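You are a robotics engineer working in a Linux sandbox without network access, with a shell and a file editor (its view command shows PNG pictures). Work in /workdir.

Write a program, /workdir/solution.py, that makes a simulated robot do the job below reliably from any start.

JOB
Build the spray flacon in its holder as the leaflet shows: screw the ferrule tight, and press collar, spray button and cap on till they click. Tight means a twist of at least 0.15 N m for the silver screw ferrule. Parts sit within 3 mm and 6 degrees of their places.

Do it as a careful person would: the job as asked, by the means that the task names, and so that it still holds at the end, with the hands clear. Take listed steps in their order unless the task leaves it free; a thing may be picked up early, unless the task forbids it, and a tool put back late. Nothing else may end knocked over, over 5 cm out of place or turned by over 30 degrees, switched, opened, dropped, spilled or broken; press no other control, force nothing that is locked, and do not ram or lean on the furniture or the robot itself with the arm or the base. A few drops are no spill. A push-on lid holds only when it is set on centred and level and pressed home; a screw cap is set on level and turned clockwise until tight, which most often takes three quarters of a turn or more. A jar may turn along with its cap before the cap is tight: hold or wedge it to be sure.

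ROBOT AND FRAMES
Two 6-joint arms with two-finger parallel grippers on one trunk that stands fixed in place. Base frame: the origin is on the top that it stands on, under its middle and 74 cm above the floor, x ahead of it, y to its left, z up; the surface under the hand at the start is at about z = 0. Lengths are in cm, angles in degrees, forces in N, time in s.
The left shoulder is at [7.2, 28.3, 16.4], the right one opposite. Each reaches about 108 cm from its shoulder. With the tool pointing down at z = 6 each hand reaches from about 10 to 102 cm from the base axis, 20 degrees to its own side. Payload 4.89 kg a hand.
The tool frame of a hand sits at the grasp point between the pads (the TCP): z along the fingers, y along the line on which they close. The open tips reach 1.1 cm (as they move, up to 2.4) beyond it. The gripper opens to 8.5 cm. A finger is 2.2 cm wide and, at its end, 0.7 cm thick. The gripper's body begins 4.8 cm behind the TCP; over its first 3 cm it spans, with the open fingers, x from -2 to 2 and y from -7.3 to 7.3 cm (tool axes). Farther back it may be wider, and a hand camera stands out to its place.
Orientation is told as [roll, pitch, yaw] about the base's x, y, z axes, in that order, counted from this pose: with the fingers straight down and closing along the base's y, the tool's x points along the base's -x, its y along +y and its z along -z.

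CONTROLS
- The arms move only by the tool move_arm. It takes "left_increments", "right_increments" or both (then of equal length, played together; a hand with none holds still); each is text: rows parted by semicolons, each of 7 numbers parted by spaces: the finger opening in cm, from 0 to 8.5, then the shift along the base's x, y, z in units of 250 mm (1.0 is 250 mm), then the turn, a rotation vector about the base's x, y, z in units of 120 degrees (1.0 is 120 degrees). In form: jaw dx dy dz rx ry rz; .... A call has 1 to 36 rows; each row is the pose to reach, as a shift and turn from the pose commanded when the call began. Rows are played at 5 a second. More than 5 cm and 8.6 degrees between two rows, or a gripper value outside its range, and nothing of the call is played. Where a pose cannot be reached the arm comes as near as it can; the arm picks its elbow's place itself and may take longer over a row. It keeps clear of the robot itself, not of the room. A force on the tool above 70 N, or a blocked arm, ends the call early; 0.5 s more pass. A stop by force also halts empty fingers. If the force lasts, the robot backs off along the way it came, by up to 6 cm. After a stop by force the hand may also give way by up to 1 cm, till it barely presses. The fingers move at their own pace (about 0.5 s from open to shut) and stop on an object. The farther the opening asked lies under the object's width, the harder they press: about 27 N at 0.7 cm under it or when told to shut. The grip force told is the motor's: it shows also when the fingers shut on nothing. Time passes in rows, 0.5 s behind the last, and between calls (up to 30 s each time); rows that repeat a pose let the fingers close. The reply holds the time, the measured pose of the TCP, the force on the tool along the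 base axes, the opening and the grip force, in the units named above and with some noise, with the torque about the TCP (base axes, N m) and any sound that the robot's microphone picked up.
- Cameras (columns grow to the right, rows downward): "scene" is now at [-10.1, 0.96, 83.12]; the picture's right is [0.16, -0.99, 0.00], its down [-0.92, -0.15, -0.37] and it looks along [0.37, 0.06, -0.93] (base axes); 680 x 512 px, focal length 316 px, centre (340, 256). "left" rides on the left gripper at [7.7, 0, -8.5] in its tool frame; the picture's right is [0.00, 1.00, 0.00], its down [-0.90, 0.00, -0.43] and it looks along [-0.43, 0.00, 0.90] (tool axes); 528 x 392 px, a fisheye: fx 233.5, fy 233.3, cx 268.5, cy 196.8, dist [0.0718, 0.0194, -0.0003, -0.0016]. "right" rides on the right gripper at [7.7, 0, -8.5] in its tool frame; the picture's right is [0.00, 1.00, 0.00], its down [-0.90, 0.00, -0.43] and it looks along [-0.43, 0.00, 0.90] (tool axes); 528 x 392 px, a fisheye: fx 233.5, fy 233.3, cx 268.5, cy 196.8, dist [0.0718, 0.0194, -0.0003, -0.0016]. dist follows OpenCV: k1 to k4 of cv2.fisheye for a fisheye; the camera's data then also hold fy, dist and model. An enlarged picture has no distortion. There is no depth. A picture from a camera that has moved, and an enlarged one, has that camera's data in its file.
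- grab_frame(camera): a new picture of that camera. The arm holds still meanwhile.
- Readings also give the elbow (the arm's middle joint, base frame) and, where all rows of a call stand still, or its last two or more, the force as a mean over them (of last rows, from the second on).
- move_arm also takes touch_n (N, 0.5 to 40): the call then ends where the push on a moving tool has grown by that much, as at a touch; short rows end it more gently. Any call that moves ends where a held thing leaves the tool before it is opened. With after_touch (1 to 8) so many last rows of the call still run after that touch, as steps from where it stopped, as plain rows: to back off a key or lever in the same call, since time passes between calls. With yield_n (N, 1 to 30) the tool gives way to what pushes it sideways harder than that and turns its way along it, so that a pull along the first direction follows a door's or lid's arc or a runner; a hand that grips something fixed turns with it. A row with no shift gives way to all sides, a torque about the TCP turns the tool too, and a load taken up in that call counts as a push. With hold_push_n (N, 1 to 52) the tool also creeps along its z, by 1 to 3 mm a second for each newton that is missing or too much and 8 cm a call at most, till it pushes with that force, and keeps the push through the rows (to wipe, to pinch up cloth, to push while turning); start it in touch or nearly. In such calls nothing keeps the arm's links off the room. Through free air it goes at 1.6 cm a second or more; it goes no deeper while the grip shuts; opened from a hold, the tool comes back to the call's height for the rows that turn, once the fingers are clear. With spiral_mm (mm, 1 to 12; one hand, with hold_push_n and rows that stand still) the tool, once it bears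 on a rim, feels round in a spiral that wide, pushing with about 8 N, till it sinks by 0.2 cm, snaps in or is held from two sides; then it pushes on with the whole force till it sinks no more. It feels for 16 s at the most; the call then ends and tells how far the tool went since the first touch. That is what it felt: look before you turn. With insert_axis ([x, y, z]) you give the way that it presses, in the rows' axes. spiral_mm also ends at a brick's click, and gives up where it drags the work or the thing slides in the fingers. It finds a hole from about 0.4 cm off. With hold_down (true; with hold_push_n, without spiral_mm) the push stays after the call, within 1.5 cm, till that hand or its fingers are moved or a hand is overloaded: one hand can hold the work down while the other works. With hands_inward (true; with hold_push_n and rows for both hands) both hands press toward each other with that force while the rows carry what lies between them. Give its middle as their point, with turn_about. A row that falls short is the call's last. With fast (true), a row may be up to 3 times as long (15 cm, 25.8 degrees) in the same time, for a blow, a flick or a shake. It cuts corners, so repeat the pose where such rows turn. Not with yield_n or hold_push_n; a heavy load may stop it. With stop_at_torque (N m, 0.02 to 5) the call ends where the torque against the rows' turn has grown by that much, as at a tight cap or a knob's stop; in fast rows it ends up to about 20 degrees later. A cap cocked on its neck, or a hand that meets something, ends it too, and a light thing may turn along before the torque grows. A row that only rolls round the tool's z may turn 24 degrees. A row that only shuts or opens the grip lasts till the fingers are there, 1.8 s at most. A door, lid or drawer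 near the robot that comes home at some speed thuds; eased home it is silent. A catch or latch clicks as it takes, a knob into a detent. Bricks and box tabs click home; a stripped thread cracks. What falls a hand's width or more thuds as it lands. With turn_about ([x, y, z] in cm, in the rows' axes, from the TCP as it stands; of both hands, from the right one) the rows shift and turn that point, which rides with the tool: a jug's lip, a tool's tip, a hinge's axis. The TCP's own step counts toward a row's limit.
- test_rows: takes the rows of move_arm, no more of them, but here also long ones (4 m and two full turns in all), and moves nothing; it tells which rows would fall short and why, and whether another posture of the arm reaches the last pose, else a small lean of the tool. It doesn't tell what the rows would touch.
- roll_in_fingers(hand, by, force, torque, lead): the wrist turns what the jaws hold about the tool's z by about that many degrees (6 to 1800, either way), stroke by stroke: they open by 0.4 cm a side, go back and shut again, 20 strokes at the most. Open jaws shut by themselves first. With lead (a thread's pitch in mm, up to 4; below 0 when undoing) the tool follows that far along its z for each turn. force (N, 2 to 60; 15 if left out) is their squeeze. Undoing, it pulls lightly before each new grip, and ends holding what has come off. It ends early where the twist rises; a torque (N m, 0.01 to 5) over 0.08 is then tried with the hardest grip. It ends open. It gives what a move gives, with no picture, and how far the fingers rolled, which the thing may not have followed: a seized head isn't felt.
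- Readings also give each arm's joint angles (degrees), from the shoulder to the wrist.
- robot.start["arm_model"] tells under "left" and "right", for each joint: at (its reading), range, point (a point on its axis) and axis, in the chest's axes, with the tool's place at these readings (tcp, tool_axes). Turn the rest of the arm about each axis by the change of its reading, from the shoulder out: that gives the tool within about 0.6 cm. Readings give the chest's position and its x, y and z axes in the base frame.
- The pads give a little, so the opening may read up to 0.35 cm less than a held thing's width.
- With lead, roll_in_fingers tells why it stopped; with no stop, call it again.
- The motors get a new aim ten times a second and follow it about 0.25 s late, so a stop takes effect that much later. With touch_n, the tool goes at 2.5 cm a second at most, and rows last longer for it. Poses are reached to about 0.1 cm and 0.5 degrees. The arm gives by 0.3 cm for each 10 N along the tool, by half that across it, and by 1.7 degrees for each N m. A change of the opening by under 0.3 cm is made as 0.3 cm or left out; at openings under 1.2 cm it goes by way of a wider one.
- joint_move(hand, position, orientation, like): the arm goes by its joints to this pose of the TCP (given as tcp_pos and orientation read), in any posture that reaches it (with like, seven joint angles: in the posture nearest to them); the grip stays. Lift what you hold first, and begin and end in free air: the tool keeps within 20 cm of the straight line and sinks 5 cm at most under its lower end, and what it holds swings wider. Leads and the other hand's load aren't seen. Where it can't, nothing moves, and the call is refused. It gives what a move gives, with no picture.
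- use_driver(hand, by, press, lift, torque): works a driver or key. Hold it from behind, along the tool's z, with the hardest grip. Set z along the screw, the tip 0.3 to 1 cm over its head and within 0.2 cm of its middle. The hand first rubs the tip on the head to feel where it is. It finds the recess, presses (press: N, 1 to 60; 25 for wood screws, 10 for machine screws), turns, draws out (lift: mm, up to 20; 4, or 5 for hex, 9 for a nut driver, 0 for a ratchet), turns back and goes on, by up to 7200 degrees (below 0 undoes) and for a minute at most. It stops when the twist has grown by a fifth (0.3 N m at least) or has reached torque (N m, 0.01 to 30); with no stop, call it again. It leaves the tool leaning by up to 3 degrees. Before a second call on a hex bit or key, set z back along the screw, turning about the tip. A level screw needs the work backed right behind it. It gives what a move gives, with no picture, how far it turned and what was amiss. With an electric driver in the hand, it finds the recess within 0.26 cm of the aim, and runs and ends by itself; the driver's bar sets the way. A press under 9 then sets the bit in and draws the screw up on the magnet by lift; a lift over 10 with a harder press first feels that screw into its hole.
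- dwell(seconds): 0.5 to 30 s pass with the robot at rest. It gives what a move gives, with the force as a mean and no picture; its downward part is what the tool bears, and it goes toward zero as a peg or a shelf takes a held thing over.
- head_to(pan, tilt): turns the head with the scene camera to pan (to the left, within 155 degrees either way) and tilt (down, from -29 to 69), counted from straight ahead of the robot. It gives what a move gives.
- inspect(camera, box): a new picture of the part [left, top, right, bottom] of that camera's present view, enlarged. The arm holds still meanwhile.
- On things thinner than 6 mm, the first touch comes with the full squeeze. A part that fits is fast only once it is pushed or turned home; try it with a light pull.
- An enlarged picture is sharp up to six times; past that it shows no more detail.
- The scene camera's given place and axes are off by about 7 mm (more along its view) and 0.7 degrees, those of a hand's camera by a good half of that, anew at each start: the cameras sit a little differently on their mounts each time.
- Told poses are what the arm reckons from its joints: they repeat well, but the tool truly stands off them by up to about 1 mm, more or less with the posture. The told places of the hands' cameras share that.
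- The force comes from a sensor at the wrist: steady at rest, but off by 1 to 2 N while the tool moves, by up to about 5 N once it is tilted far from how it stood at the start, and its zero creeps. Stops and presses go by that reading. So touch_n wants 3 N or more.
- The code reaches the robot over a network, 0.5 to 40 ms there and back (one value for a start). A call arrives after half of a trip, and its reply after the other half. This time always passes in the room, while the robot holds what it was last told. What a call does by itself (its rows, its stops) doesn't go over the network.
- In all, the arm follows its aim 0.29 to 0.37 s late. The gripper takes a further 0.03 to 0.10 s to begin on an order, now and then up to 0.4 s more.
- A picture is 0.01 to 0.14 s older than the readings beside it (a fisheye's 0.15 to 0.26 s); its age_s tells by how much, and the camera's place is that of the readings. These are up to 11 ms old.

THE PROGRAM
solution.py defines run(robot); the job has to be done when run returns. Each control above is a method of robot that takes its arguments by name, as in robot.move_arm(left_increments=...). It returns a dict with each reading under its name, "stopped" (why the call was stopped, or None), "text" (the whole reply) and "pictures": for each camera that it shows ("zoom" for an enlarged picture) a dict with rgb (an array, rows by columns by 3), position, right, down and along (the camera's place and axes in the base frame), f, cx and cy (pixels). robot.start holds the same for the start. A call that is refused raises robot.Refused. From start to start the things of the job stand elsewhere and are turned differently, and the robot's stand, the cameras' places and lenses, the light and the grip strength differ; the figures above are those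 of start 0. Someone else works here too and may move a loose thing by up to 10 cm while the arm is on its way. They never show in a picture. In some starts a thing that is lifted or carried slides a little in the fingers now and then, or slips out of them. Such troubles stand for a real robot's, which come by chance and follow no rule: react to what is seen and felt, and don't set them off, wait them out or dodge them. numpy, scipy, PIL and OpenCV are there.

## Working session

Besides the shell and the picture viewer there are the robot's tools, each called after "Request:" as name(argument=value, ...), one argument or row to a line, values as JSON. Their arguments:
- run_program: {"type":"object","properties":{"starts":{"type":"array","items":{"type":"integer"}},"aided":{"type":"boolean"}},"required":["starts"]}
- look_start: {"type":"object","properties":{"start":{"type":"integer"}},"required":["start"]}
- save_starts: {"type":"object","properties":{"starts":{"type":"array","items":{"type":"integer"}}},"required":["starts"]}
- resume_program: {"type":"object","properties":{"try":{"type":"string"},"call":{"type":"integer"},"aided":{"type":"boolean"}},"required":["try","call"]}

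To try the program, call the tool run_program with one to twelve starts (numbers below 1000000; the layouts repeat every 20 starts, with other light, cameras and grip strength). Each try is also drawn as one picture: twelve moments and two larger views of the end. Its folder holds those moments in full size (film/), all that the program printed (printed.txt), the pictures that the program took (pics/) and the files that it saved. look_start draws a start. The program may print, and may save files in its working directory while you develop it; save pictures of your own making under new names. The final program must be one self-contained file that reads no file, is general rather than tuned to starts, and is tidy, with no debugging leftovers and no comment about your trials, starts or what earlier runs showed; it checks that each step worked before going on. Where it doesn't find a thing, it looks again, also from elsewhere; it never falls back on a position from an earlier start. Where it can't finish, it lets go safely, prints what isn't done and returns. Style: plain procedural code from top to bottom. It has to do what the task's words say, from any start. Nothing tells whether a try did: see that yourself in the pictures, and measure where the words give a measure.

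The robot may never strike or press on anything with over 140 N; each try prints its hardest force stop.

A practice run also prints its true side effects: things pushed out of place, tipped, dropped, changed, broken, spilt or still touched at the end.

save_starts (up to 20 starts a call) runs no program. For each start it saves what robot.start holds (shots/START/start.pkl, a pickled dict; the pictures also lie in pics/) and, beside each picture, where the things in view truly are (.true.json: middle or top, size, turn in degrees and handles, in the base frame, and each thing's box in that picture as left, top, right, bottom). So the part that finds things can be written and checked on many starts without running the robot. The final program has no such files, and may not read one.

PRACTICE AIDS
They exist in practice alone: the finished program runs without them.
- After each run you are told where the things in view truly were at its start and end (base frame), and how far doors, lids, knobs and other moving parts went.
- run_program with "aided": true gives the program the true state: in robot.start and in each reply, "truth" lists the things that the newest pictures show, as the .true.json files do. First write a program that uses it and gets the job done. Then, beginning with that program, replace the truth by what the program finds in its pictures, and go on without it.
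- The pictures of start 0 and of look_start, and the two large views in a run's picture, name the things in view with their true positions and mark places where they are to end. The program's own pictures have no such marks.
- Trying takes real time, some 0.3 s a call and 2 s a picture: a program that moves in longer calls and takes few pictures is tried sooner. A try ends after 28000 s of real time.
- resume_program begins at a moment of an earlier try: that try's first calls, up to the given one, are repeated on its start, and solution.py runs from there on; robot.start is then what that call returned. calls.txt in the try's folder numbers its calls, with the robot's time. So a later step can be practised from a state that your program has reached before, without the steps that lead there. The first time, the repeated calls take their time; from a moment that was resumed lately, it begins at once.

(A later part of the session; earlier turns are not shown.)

```bash
cd /workdir && ls && wc -l src/*.py && grep -n "def " src/*.py
```

```text
build.sh
dev
dropbuild.sh
mont.py
nearbuild.sh
pics
runs
shots
showtruth.py
solution.py
src
start0
   73 src/a_head.py
  115 src/b_geom.py
  150 src/c_vision.py
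  181 src/d_detect.py
  274 src/e_motion.py
  191 src/f_find.py
  111 src/f_tilted.py
  334 src/g_pick.py
  257 src/h_build.py
 1686 total
src/b_geom.py:5:def turn(axis, angle):
src/b_geom.py:9:def spin(vector):
src/b_geom.py:13:def wrap(angle, period=360):
src/b_geom.py:17:def length(name):
src/b_geom.py:21:def radius(name):
src/b_geom.py:25:def is_round(name):
src/b_geom.py:29:def bulk(name):
src/b_geom.py:35:def outline(a, b, corner, step):
src/b_geom.py:53:def surface(thing):
src/b_geom.py:61:def rests(name):
src/b_geom.py:70:def inside(thing, points):
src/b_geom.py:90:def edges(thing, eye, others=()):
src/c_vision.py:5:def make_view(picture, mount):
src/c_vision.py:15:def remount(view, mount):
src/c_vision.py:21:def project(view, points):
src/c_vision.py:26:def scale(view, point):
src/c_vision.py:31:def in_picture(view, pixels, margin=0):
src/c_vision.py:36:def lookup(view, image, pixels):
src/c_vision.py:43:def normals(view, points, tangents):
src/c_vision.py:49:def bend_map(view, blur):
src/c_vision.py:62:def search(view, thing, reach, yaws=(0,), others=()):
src/c_vision.py:86:def edge_marks(view, points, tangents, reach):
src/c_vision.py:107:def shifted(thing, change):
src/c_vision.py:112:def misfit(view, points, marks):
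src/c_vision.py:117:def refine(view, thing, freedom, others=(), reach=.15):
src/c_vision.py:128:        def residuals(amounts):
src/c_vision.py:139:def edge_support(view, thing, others):
src/c_vision.py:149:def edge_score(view, thing, others=()):
src/d_detect.py:5:def tints(view):
src/d_detect.py:27:def coloured(view, name):
src/d_detect.py:32:def silhouette(view, things, grow=0.):
src/d_detect.py:45:def hidden(view, others):
src/d_detect.py:58:def floor(point):
src/d_detect.py:63:def table_grid(step):
src/d_detect.py:68:def mapped(kind, points):
src/d_detect.py:74:def ruled_out(thing):
src/d_detect.py:83:def quality(view, thing, covered):
src/d_detect.py:94:def flat_freedom(thing):
src/d_detect.py:100:def locate(view, thing, reach, others):
src/d_detect.py:107:def rough_fits(view, rest, point, reach, others):
src/d_detect.py:119:def detect(view, rest, others):
src/d_detect.py:143:def evidence(view, thing, others):
src/d_detect.py:150:def likeliest_rest(view, thing, others):
src/d_detect.py:160:def fit_mount(views, thing, mount, others):
src/d_detect.py:172:        def residuals(x):
src/e_motion.py:6:def arm():
src/e_motion.py:10:def other_hand():
src/e_motion.py:14:def reading(name):
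src/e_motion.py:18:def frame(pose):
src/e_motion.py:22:def measured():
src/e_motion.py:26:def raised(pose, by):
src/e_motion.py:30:def at_height(pose, z):
src/e_motion.py:34:def adopt_measured_pose():
src/e_motion.py:42:def trim_aim():
src/e_motion.py:51:def waypoints(path, step, swing):
src/e_motion.py:60:def increments(poses):
src/e_motion.py:69:def reachable(path):
src/e_motion.py:77:def move(path=(), jaw=None, hold=0, step=4.5, swing=8., **options):
src/e_motion.py:100:def glide(path, **options):
src/e_motion.py:108:def look(point, half):
src/e_motion.py:124:def tip_reach(width):
src/e_motion.py:129:def fingers():
src/e_motion.py:139:def heading(hand, point):
src/e_motion.py:145:def within_wrist(hand, point, yaw):
src/e_motion.py:151:def hand_balls(hand, pose, jaw):
src/e_motion.py:170:def obstacles(*leave_out):
src/e_motion.py:175:def gap(balls, columns):
src/e_motion.py:185:def crowding(balls, columns):
src/e_motion.py:192:def map_clutter(known):
src/e_motion.py:212:def free_places(room):
src/e_motion.py:219:def carried(pose, held):
src/e_motion.py:226:def route(goal, start=None):
src/e_motion.py:246:def travel(goal, jaw=None):
src/e_motion.py:256:def parking_path():
src/e_motion.py:263:def park():
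src/e_motion.py:269:def switch_to(hand):
src/f_find.py:5:def all_but(*names):
src/f_find.py:9:def yaw_of(thing):
src/f_find.py:16:def upright(thing):
src/f_find.py:20:def overviews(places, height):
src/f_find.py:28:def risen_clear(pose, jaw, name):
src/f_find.py:36:def viewpoints(name, turns):
src/f_find.py:49:def best_sighting(views, name):
src/f_find.py:57:    def support(item):
src/f_find.py:63:def calibrate():
src/f_find.py:85:def survey():
src/f_find.py:107:def pump_in_stand():
src/f_find.py:111:def perch(name, point):
src/f_find.py:117:def search_for(name):
src/f_find.py:137:def sight(view, name):
src/f_find.py:151:    def settled(thing):
src/f_find.py:160:def flower_direction(view, cap):
src/f_find.py:171:def nozzle_direction(view, button):
src/f_find.py:178:    def band(z, spread):
src/f_tilted.py:5:def discount(view, things):
src/f_tilted.py:17:def presence(view, name):
src/f_tilted.py:27:def cell_values(volume, middles, points):
src/f_tilted.py:34:def rotations(name):
src/f_tilted.py:40:def agreement(views, thing, changes, blur):
src/f_tilted.py:52:def polish(views, thing):
src/f_tilted.py:61:def likeliest_pose(views, name, point):
src/f_tilted.py:75:    def filling(middles, rotation):
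src/f_tilted.py:97:def find_askew(name, point):
src/g_pick.py:5:def pad_prism(name):
src/g_pick.py:10:def ways_across(thing):
src/g_pick.py:22:def grasp_pose(thing, yaw, width, pitch=0, after=0):
src/g_pick.py:37:def rated(hand, pose, width, columns):
src/g_pick.py:52:def grasps(hand, thing, columns, tipping=False):
src/g_pick.py:74:def hover_over(pose, thing):
src/g_pick.py:78:def choose_grasp(thing, nozzle=None):
src/g_pick.py:102:def approach(name):
src/g_pick.py:130:def holds(width, slack=.4):
src/g_pick.py:134:def close_look(thing):
src/g_pick.py:138:def between_fingers(thing):
src/g_pick.py:144:def close_on(thing, pose, width, roughly=False):
src/g_pick.py:174:def in_hand():
src/g_pick.py:180:def still_held():
src/g_pick.py:191:def let_go():
src/g_pick.py:201:def settings(hand, held, start, width, pitch, columns):
src/g_pick.py:225:def set_down(pose):
src/g_pick.py:238:def relocate(hand, thing, options):
src/g_pick.py:262:def open_end_checked(thing):
src/g_pick.py:279:def leaning(thing):
src/g_pick.py:285:def rearrange(name, pose, width):
src/g_pick.py:297:def find_mark(name):
src/g_pick.py:309:def on_thread():
src/g_pick.py:315:def pick_up(name):
src/h_build.py:5:def stack_top():
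src/h_build.py:9:def seated(name, yaw=None):
src/h_build.py:17:def built_things():
src/h_build.py:21:def pose_for(middle, yaw):
src/h_build.py:26:def front():
src/h_build.py:31:def placing_pose(name):
src/h_build.py:56:def above_seat():
src/h_build.py:62:def measure_in_hand():
src/h_build.py:79:def sink(name):
src/h_build.py:91:def find_seat(name, yaw):
src/h_build.py:106:def turn_to_front(name):
src/h_build.py:119:def press_home():
src/h_build.py:127:def stroke(by, **options):
src/h_build.py:134:def grip_afresh(wound):
src/h_build.py:143:def screw_tight():
src/h_build.py:166:def put_on(name):
src/h_build.py:187:def check_seat(name):
src/h_build.py:201:def put_aside():
src/h_build.py:211:def mount(name):
src/h_build.py:226:def set_up(robot):
src/h_build.py:245:def run(robot):
```

```bash
cd /workdir && cat dev/lib.py dev/show.py dev/t39.py && cat build.sh
```

```text
import sys,glob,json,pickle,time
sys.path.insert(0,'/workdir/dev')
from truth import truth
for f in sorted(glob.glob('/workdir/src/*.py')): exec(compile(open(f).read(),f,'exec'))
np.set_printoptions(suppress=True,linewidth=200,precision=3)
def load(f):
    d=json.load(open(f[:-4]+'.json')); d={k:(np.array(v) if isinstance(v,list) else v) for k,v in d.items()}
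    d['rgb']=cv2.imread(f)[...,::-1].copy(); return d
def overlay(view,things,sc=2,im=None,col=(255,0,0),others=()):
    if im is None: im=cv2.resize(view['rgb'],None,fx=sc,fy=sc,interpolation=cv2.INTER_CUBIC)
    for t in things:
        for u in project(view,edges(t,view['eye'],others)[0]): 
            if abs(u).max()<5000: cv2.circle(im,(int((u[0]+.5)*sc*16-8),int((u[1]+.5)*sc*16-8)),14,col,-1,cv2.LINE_AA,4)
    return im
def save(f,ims,nc):
    h=max(i.shape[0] for i in ims);w=max(i.shape[1] for i in ims)
    W=np.zeros((h*((len(ims)+nc-1)//nc),w*nc,3),np.uint8)
    for k,i in enumerate(ims):
        if i.ndim==2: i=np.dstack([i]*3)
        W[k//nc*h:k//nc*h+i.shape[0],k%nc*w:k%nc*w+i.shape[1]]=i
    cv2.imwrite(f,W[...,::-1])
def true_thing(n,t):
    R=turn('z',t['yaw'])
    if n=='cap' and t['tilt']>45: R=R@turn('y',-90)
    z={'cap':1.95,'pump':5.75}.get(n,length(n)/2)
    return (n,np.array([*t['centre'][:2],z]),R)
def getrun(d):
    d=glob.glob(f'/workdir/runs/{d}*')[0]
    L=pickle.load(open(d+'/log.pkl','rb'))['log']; F=sorted(glob.glob(d+'/pics/*_zoom.png'))[-len(L):]
    for l,f in zip(L,F): l['file']=f
    if '015_' in d:
        off=np.mean([l['told'][0]-(l['tool'][0]+l['tool'][1]@[7.7,0,-8.5]) for l in L],0)
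        for l in L:
            l['told']=(l['told'][0]-off,l['told'][1])
            l['things']={k:(t[0],t[1]-off*[1,1,0],t[2]) for k,t in l['things'].items()}
    return L
def getview(l):
    d=load(l['file']); d['position']=l['told'][0]
    return dict(make_view(d,l['mount']),robot=[('palm',l['tool'][0]-5*l['tool'][1][:,2],l['tool'][1])]+getfingers(l)+[(n,np.r_[xy,length(n)/2],np.eye(3)) for n,xy in (('mast',(0,0)),('arm base',(6,42)),('arm base',(6,-42)))])
def getfingers(l):
    p,R=l['tool']; w=l['width']
    return [('finger',p+R@[0,s*(w/2+.35),tip_reach(w)-2],R) for s in(-1,1)]
def inhand(l):
    p,R=l['tool']; n,m,Q=l['held']; return (n,p+R@m,R@Q)
def label(im,s):
    im=np.ascontiguousarray(im); cv2.putText(im,s,(4,16),0,.55,(0,0,0),3); cv2.putText(im,s,(4,16),0,.55,(255,255,0),1); return im
exec(open('/workdir/dev/lib.py').read())
# show.py run:i[:name[:halfcm]] ...
ims=[]
for a in sys.argv[1:]:
    p=a.split(':'); L=getrun(p[0]); l=L[int(p[1])]; v=getview(l); im=v['rgb']
    if len(p)>2:
        tr=[t for t in l['truth'] if p[2] in t['name']]
        c3=np.array(tr[0]['centre']) if tr else l['things'][p[2]][1]; h=float(p[3]) if len(p)>3 else 4
        c=project(v,c3); k=200/h/scale(v,c3)
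        im=cv2.warpAffine(im,np.float32([[k,0,200-c[0]*k],[0,k,200-c[1]*k]]),(400,400),flags=cv2.INTER_CUBIC)
    else: im=cv2.resize(im,(533,400))
    ims.append(label(im,a[4:]))
save('/workdir/pics/show.png',ims,4)
exec(open('/workdir/dev/lib.py').read())
for d in sorted(glob.glob('/workdir/runs/02[78]*')):
    run=d.split('/')[-1]; L=getrun(run); out=[]
    idx=[i for i,l in enumerate(L) if l['built'][-1:]==['collar']]
    if not idx or L[idx[-1]]['who']!='check_seat': continue
    first=max(i for i in idx if L[i]['who']=='find_mark')
    for l in L[first:idx[-1]+1]:
        v=getview(l); tr=[t for t in l['truth'] if 'button' in t['name']]
        t=inhand(l) if l['held'] else l['things'].get('button')
        if l['who']=='check_seat': t=('button',np.r_[t[1][:2],12.88],t[2])
        f=locate(v,t,.2,getfingers(l))[1]
        a=nozzle_direction(v,f); to=v['eye']-f[1]
        out.append('%s true %s bel %.0f est %s view %.0f'%(l['who'][:4],tr and round(wrap(tr[0]['yaw']-90)),yaw_of(t),a and round(wrap(a)),wrap(np.degrees(np.arctan2(to[1],to[0]))-yaw_of(t))))
    print(run[1:3]+run[-3:],' | '.join(out))
#!/bin/bash
cd /workdir
cat src/*.py > solution.py
if [ "$1" != "clean" ]; then
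echo "TRACE=['best_sighting','choose_grasp','sight','nozzle_direction','open_end_checked','sink','find_seat','press_home','turn_to_front','screw_tight','put_on','check_seat','pick_up','search_for','relocate','leaning','likeliest_rest','find_mark','between_fingers','likeliest_pose']" >> solution.py
cat dev/hooks.py >> solution.py; fi
python -m pyflakes solution.py 2>/dev/null | head; python -c "import ast;ast.parse(open('solution.py').read())"; wc -l solution.py
```

```bash
cd /workdir && cat src/a_head.py src/b_geom.py src/c_vision.py
```

```text
"""Builds the spray flacon in its holder. Lengths are in cm, angles in degrees, forces in N."""
import cv2
import numpy as np
from scipy.ndimage import distance_transform_edt, map_coordinates
from scipy.optimize import least_squares
from scipy.spatial.transform import Rotation

# Every thing is a stack of prisms: (bottom, top, half length, half width, corner radius, solid).
SHAPES = {
    'holder': [(0, .8, 6.13, 4.54, .1, 1), (.8, 2.35, 3.8, 3., .8, 1), (.8, 2.35, 2.83, 2.03, .1, 0)],
    'stand': [(0, .25, 2.37, 2.37, 2.37, 1), (.25, 7.75, .8, .8, .8, 1)],
    'sleeve': [(0, 3.55, 2.75, 1.95, .3, 1), (.4, 3.55, 2.43, 1.63, .05, 0)],
    'flacon': [(0, 7.25, 2.4, 1.6, .3, 1), (7.25, 9, .88, .88, .88, 1), (7.25, 9, .68, .68, .68, 0)],
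    'plate': [(0, 1., 2.68, 1.9, .3, 1), (1., 1.2, 2.74, 1.94, .05, 1), (0, .84, 2.45, 1.65, .1, 0),
              (1., 1.2, 1.04, 1.04, 1.04, 0)],
    'insert': [(0, .9, .65, .65, .65, 1), (.9, 1.5, .91, .91, .91, 1), (0, 1.5, .425, .425, .425, 0)],
    'pump': [(0, 5.6, .12, .12, .12, 1), (5.6, 8.2, .4, .4, .4, 1), (8.2, 8.8, .92, .92, .92, 1),
             (8.8, 9.5, .4, .4, .4, 1), (9.5, 10.3, .2, .2, .2, 1)],
    'ferrule': [(0, 2.45, 1.2, 1.2, 1.2, 1), (2.45, 2.6, 1.09, 1.09, 1.09, 1), (0, 2.6, .45, .45, .45, 0),
                (0, 2.25, .98, .98, .98, 0)],
    'collar': [(0, .35, 1.8, 1.8, 1.8, 1), (.35, 3.02, 1.47, 1.47, 1.47, 1), (0, 3.1, 1.25, 1.25, 1.25, 0)],
    'button': [(0, 1.32, .69, .69, .69, 1), (0, .7, .22, .22, .22, 0)],
    'cap': [(0, 5., 1.95, 1.95, 1.95, 1), (5., 5.2, 1.75, 1.75, 1.75, 1), (0, 4.6, 1.5, 1.5, 1.5, 0)],
    'arm base': [(0, 23, 7.6, 7.6, 7.6, 1)],
    'mast': [(0, 4.7, 5.2, 5.2, 5.2, 1), (4.7, 9.4, 6.8, 2.4, .5, 1)],
    'finger': [(0, 4, 1.15, .55, .05, 1)],
    'palm': [(0, 4, 1.6, 7, .05, 1)],
    'socket': [(0, 2.35, 3.8, 3., .8, 1)],
}
SHAPES['labelled flacon'] = SHAPES['flacon'] + [(3.68, 5.92, 1.8, 1.6, .05, 1)]
# The tilt at which a part lies when it has fallen over, where that is not 90 degrees.
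LYING = {'insert': 69, 'pump': 85, 'collar': 97}
# Colour ranges against the table's colour: (less green, warmer, brighter), as logarithms.
GREY = ((.055, .2), (-.1, .12), (-2.5, 2))
GOLD = ((-.6, .04), (.13, 2), (-3, 2))
COLOURS = {
    'holder': [GREY], 'stand': [GREY], 'pump': [GREY], 'ferrule': [GREY], 'button': [GREY],
    'sleeve': [((.22, 2), (.03, .6), (-4, .2))],
    'flacon': [((.022, .16), (-.03, .2), (-.8, 1))],
    'plate': [GOLD, ((0, .2), (-.1, .2), (.3, 2))],
    'collar': [GOLD],
    'insert': [((-.2, .4), (-2, -.14), (-3, 2))],
    'cap': [((.04, .26), (.15, .8), (-2.5, .3))],
}

# The leaflet's order, with each part's seat (height of its foot) and the fingertips' height on it.
ORDER = ['sleeve', 'flacon', 'plate', 'insert', 'pump', 'ferrule', 'collar', 'button', 'cap']
SEATS = {'sleeve': .8, 'flacon': 1.2, 'plate': 7.5, 'insert': 9.3, 'pump': 2.6, 'ferrule': 9.1,
         'collar': 8.7, 'button': 12.2, 'cap': 9.2}
TIPS = {'sleeve': 1.9, 'flacon': 4.5, 'plate': .25, 'insert': .85, 'pump': 8.15, 'ferrule': .9,
        'collar': .5, 'button': .45, 'cap': 2.6}
CLICKING = ('collar', 'button', 'cap')
PUMP_FOOT = .6
LEDGE = .8
# For parts with one open end: the radius at which that end is dark, and how dark against its rim.
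OPEN_ENDS = {'button': (.1, .78), 'cap': (.6, 1.1)}
CATCHES = {'ferrule': .45, 'collar': .2, 'button': .2, 'cap': .2}
THREAD_ANGLE = 720
TIGHT = .22
STIFFNESS = 24

DOWN = np.diag([-1., 1., -1.])
SHOULDER = 13.3
CAMERA = np.array([7.7, 0, -8.5])
SIDE = {'right': 1, 'left': -1}
PARKING = [(20, 34), (50, 32), (80, 32), (110, 38), (135, 50)]
SURVEY = [(46, -18), (28, -18), (28, 18), (46, 18)]
WIDER_SURVEY = [(36, 0), (52, 0)] + [(x, side * y) for x, y in ((20, 8), (22, 24), (38, 36), (52, 26), (9, 20))
                                     for side in (1, -1)]

STATE = {}    # the robot, its last reply, the working hand and what that holds
ARMS = {}     # for each hand: its aim, its camera and the holder as it sees it
THINGS = {}   # name: (name, middle, rotation) of everything whose place is known


# ---------------------------------------------------------------- geometry

def turn(axis, angle):
    return Rotation.from_euler(axis, angle, degrees=True).as_matrix()


def spin(vector):
    return Rotation.from_rotvec(vector, degrees=True).as_matrix()


def wrap(angle, period=360):
    return (angle + period / 2) % period - period / 2


def length(name):
    return max(prism[1] for prism in SHAPES[name])


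def radius(name):
    return max(np.hypot(a - c, b - c) + c for _, _, a, b, c, _ in SHAPES[name])


def is_round(name):
    return SHAPES[name][0][2] == SHAPES[name][0][3]


def bulk(name):
    """The middle of a thing's volume, from the middle of its height."""
    low, high, a, b, _, solid = np.array(SHAPES[name]).T
    return np.array([0, 0, np.average((low + high) / 2, weights=(high - low) * a * b * solid) - length(name) / 2])


def outline(a, b, corner, step):
    """Points and outward normals round a rectangle with rounded corners."""
    points, normals = [], []
    for k, (sx, sy) in enumerate(((1, 1), (-1, 1), (-1, -1), (1, -1))):
        hub = np.array([sx * (a - corner), sy * (b - corner)])
        n = max(1, round(corner * 1.57 / step), 5 * (a == corner))
        for angle in np.radians(90 * (k + (np.arange(n) + .5) / n)):
            normals.append(np.array([np.cos(angle), np.sin(angle)]))
            points.append(hub + corner * normals[-1])
        out = np.round([-np.sin(k * np.pi / 2), np.cos(k * np.pi / 2)])
        side = 2 * abs(hub[k % 2])
        n = round(side / step)
        for s in (np.arange(n) + .5) / max(n, 1) * side:
            normals.append(out)
            points.append(hub + corner * out + s * np.array([-out[1], out[0]]))
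    return np.array(points), np.array(normals)


def surface(thing):
    name, middle, rotation = thing
    rings = [np.c_[xy, np.full(len(xy), z - length(name) / 2)]
             for low, high, a, b, corner, solid in SHAPES[name] if solid
             for xy in [outline(a, b, corner, .6)[0]] for z in np.linspace(low, high, int(high - low) + 2)]
    return np.vstack(rings) @ rotation.T + middle


def rests(name):
    """The ways in which a thing can rest on the table, as things at the origin, the usual one first."""
    lying = turn('y', -LYING.get(name, 90))
    ways = [np.eye(3), turn('x', 180), lying] + [lying @ turn('z', 90)] * (not is_round(name))
    ways = {'holder': ways[:1], 'stand': ways[:1], 'pump': ways[2:], 'flacon': ways[:1] + ways[2:],
            'cap': ways[::-1]}.get(name, ways)
    return [(name, np.array([0, 0, -surface((name, np.zeros(3), way))[:, 2].min()]), way) for way in ways]


def inside(thing, points):
    """Which of the points lie in the material of a thing (name, middle, rotation)."""
    name, middle, rotation = thing
    x, y, z = np.moveaxis((points - middle) @ rotation, -1, 0)
    x, y, z = abs(x), abs(y), z + length(name) / 2
    filled = np.zeros(z.shape, bool)
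    for low, high, a, b, corner, solid in SHAPES[name]:
        slack = -.03 if solid else .03
        dx, dy = x - a + corner, y - b + corner
        within = np.hypot(np.maximum(dx, 0), np.maximum(dy, 0)) < corner + slack
        if solid:
            filled |= within & (z > low - slack) & (z < high + slack)
        else:
            filled &= ~(within & (z > low - slack) & (z < high + .15))
    return filled


OUTLINES = {}


def edges(thing, eye, others=()):
    """Points and tangents of the edges of a thing that can be seen from the eye."""
    name, middle, rotation = thing
    step = radius(name) / 9
    eye_local = (eye - middle) @ rotation
    rows = []
    for prism in SHAPES[name]:
        low, high, a, b, corner, solid = prism
        if (name, prism) not in OUTLINES:
            OUTLINES[name, prism] = outline(a, b, corner, step)
        xy, out = OUTLINES[name, prism]
        for z in (low, high):
            rows.append(np.c_[xy, np.full(len(xy), z), -out[:, 1], out[:, 0], np.zeros(len(xy))])
        facing = ((eye_local[:2] - xy) * out).sum(1)
        for i in np.flatnonzero(facing * np.roll(facing, 1) < 0) if solid else ():
            limb = xy[i] + (xy[i - 1] - xy[i]) * facing[i] / (facing[i] - facing[i - 1])
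            if a != b:
                limb = xy[i] if abs(out[i]).min() > .01 else xy[i - 1]
            rows += [[[*limb, z, 0, 0, 1]] for z in np.arange(low + step / 2, high, 1.5 * step)]
    rows = np.vstack(rows)
    points = (rows[:, :3] - [0, 0, length(name) / 2]) @ rotation.T + middle
    sight = eye - points
    sight /= np.linalg.norm(sight, axis=1)[:, None]
    rays = points[:, None] + sight[:, None] * np.geomspace(.08, 9, 30)[:, None]
    seen = ~np.any([inside(t, rays).any(1) for t in (thing, *others)], axis=0)
    return points[seen], rows[seen, 3:] @ rotation.T


# ---------------------------------------------------------------- pictures

def make_view(picture, mount):
    """An enlarged picture with what is derived from it; mount corrects the told camera place."""
    view = {'rgb': picture['rgb'], 'f': picture['f'], 'bend': {},
            'centre': np.array([picture['cx'], picture['cy']]) - .5,
            'told': (np.array(picture['position'], float),
                     np.c_[picture['right'], picture['down'], picture['along']])}
    view['root'] = np.sqrt(picture['rgb'].astype(np.float32) + 10)
    return remount(view, mount)


def remount(view, mount):
    position, axes = view['told']
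    view['eye'], view['axes'] = position + axes @ mount[:3], axes @ spin(mount[3:])
    return view


def project(view, points):
    local = (points - view['eye']) @ view['axes']
    return view['centre'] + view['f'] * local[..., :2] / np.maximum(local[..., 2:], .1)


def scale(view, point):
    """Pixels to the centimetre at a point."""
    return view['f'] / max((point - view['eye']) @ view['axes'][:, 2], 1)


def in_picture(view, pixels, margin=0):
    size = np.array(view['rgb'].shape[1::-1])
    return np.all((pixels >= margin) & (pixels <= size - 1 - margin), axis=-1)


def lookup(view, image, pixels):
    """The image's values at the pixels, zero outside the picture."""
    valid = in_picture(view, pixels)
    index = np.where(valid[..., None], np.rint(pixels), 0).astype(int)
    return image[index[..., 1], index[..., 0]] * valid


def normals(view, points, tangents):
    along = project(view, points + .01 * tangents) - project(view, points)
    along /= np.linalg.norm(along, axis=1)[:, None] + 1e-9
    return np.c_[along[:, 1], -along[:, 0]]


def bend_map(view, blur):
    """Edge direction as a complex number of twice its angle, with a length near 1 on clear edges."""
    blur = max(.8, round(blur * 2) / 2)
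    if blur not in view['bend']:
        soft = cv2.GaussianBlur(view['root'], (0, 0), blur)
        g = (cv2.Sobel(soft, cv2.CV_32F, 1, 0) + 1j * cv2.Sobel(soft, cv2.CV_32F, 0, 1)) * blur / 8
        field = view['bend'][blur] = (g * g).sum(2) / ((abs(g) ** 2).sum(2) + .15 ** 2)
        if 'known' in view:
            apart, direction = view['known']
            field -= (apart < 2 * blur + 2) * direction * np.maximum((field * direction.conj()).real, 0)
    return view['bend'][blur]


def search(view, thing, reach, yaws=(0,), others=()):
    """Slides and turns a thing over the table to where its edges fit the picture best."""
    name, middle, rotation = thing
    step = max(reach / 7, .7 / scale(view, middle))
    field = bend_map(view, .6 * step * scale(view, middle))
    grid = np.arange(-reach, reach + 1e-6, step)
    shifts = np.stack(np.meshgrid(grid, grid), -1).reshape(-1, 2)
    shifts -= shifts.mean(0)
    best = -1, thing
    for yaw in yaws:
        turned = turn('z', yaw) @ rotation
        middle = thing[1] + (rotation - turned) @ bulk(name)
        points, tangents = edges((name, middle, turned), view['eye'], others)
        if len(points) < 8:
            continue
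        pixels = project(view, points)
        slopes = np.stack([project(view, points + d) - pixels for d in np.eye(3)[:2]])
        direction = (normals(view, points, tangents) @ [1, -1j]) ** 2
        scores = (lookup(view, field, pixels + np.tensordot(shifts, slopes, 1)) * direction).real.mean(1)
        if scores.max() > best[0]:
            best = scores.max(), (name, middle + [*shifts[scores.argmax()], 0], turned)
    return best


def edge_marks(view, points, tangents, reach):
    """For each model point the nearest strong edge across it: pixel, normal and weight."""
    pixels, across = project(view, points), normals(view, points, tangents)
    if 'soft' not in view:
        view['soft'] = cv2.GaussianBlur(view['root'], (0, 0), .8)
    s = np.arange(-reach - 1, reach + 1.01, .25)
    profile = 0
    for side in (-1.5, 0, 1.5):
        q = pixels[:, None] + s[:, None] * across[:, None] + side * across[:, None, ::-1] * [1, -1]
        q = q.astype(np.float32)
        profile = profile + cv2.remap(view['soft'], q[..., 0], q[..., 1], cv2.INTER_LINEAR,
                                      borderMode=cv2.BORDER_REPLICATE) / 3
    slope = np.linalg.norm(profile[:, 8:] - profile[:, :-8], axis=2) / 2
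    s = s[4:-4]
    peaks = slope * ((slope >= np.roll(slope, 1, 1)) & (slope >= np.roll(slope, -1, 1)))
    peaks[:, [0, -1]] = 0
    k = (peaks * np.exp(-(s / reach) ** 2)).argmax(1)
    strength = peaks[np.arange(len(k)), k] * in_picture(view, pixels, 3)
    return pixels + s[k, None] * across, across, strength ** 2 / (strength ** 2 + .15 ** 2)


def shifted(thing, change):
    name, middle, rotation = thing
    return name, middle + change[:3], spin(change[3:]) @ rotation


def misfit(view, points, marks):
    pixels, across, weight = marks
    return ((project(view, points) - pixels) * across).sum(1) * weight


def refine(view, thing, freedom, others=(), reach=.15):
    """Fits a thing to the picture's edges; each row of freedom is a shift and turn it may make."""
    freedom = np.array(freedom, float)
    pixels_per_cm = scale(view, thing[1])
    for part in (1, .6, .35):
        points, tangents = edges(thing, view['eye'], others)
        if len(points) < 8:
            return 0, thing
        span = max(1.5, reach * part * pixels_per_cm)
        marks = edge_marks(view, points, tangents, span)

        def residuals(amounts):
            change = amounts @ freedom
            moved = (points - thing[1]) @ spin(change[3:]).T + thing[1] + change[:3]
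            return np.r_[misfit(view, moved, marks), amounts]

        fit = least_squares(residuals, np.zeros(len(freedom)), loss='cauchy', f_scale=span / 3,
                            diff_step=1e-3, max_nfev=15)
        thing = shifted(thing, fit.x @ freedom)
    return edge_score(view, thing, others), thing


def edge_support(view, thing, others):
    """The pixels of a thing's visible edges, and how clearly the picture has such an edge at each."""
    points, tangents = edges(thing, view['eye'], others)
    if len(points) < 8:
        return np.zeros((1, 2)), np.zeros(1)
    field = bend_map(view, .025 * scale(view, thing[1]))
    direction = (normals(view, points, tangents) @ [1, -1j]) ** 2
    return project(view, points), (lookup(view, field, project(view, points)) * direction).real


def edge_score(view, thing, others=()):
    return float(edge_support(view, thing, others)[1].mean())
```

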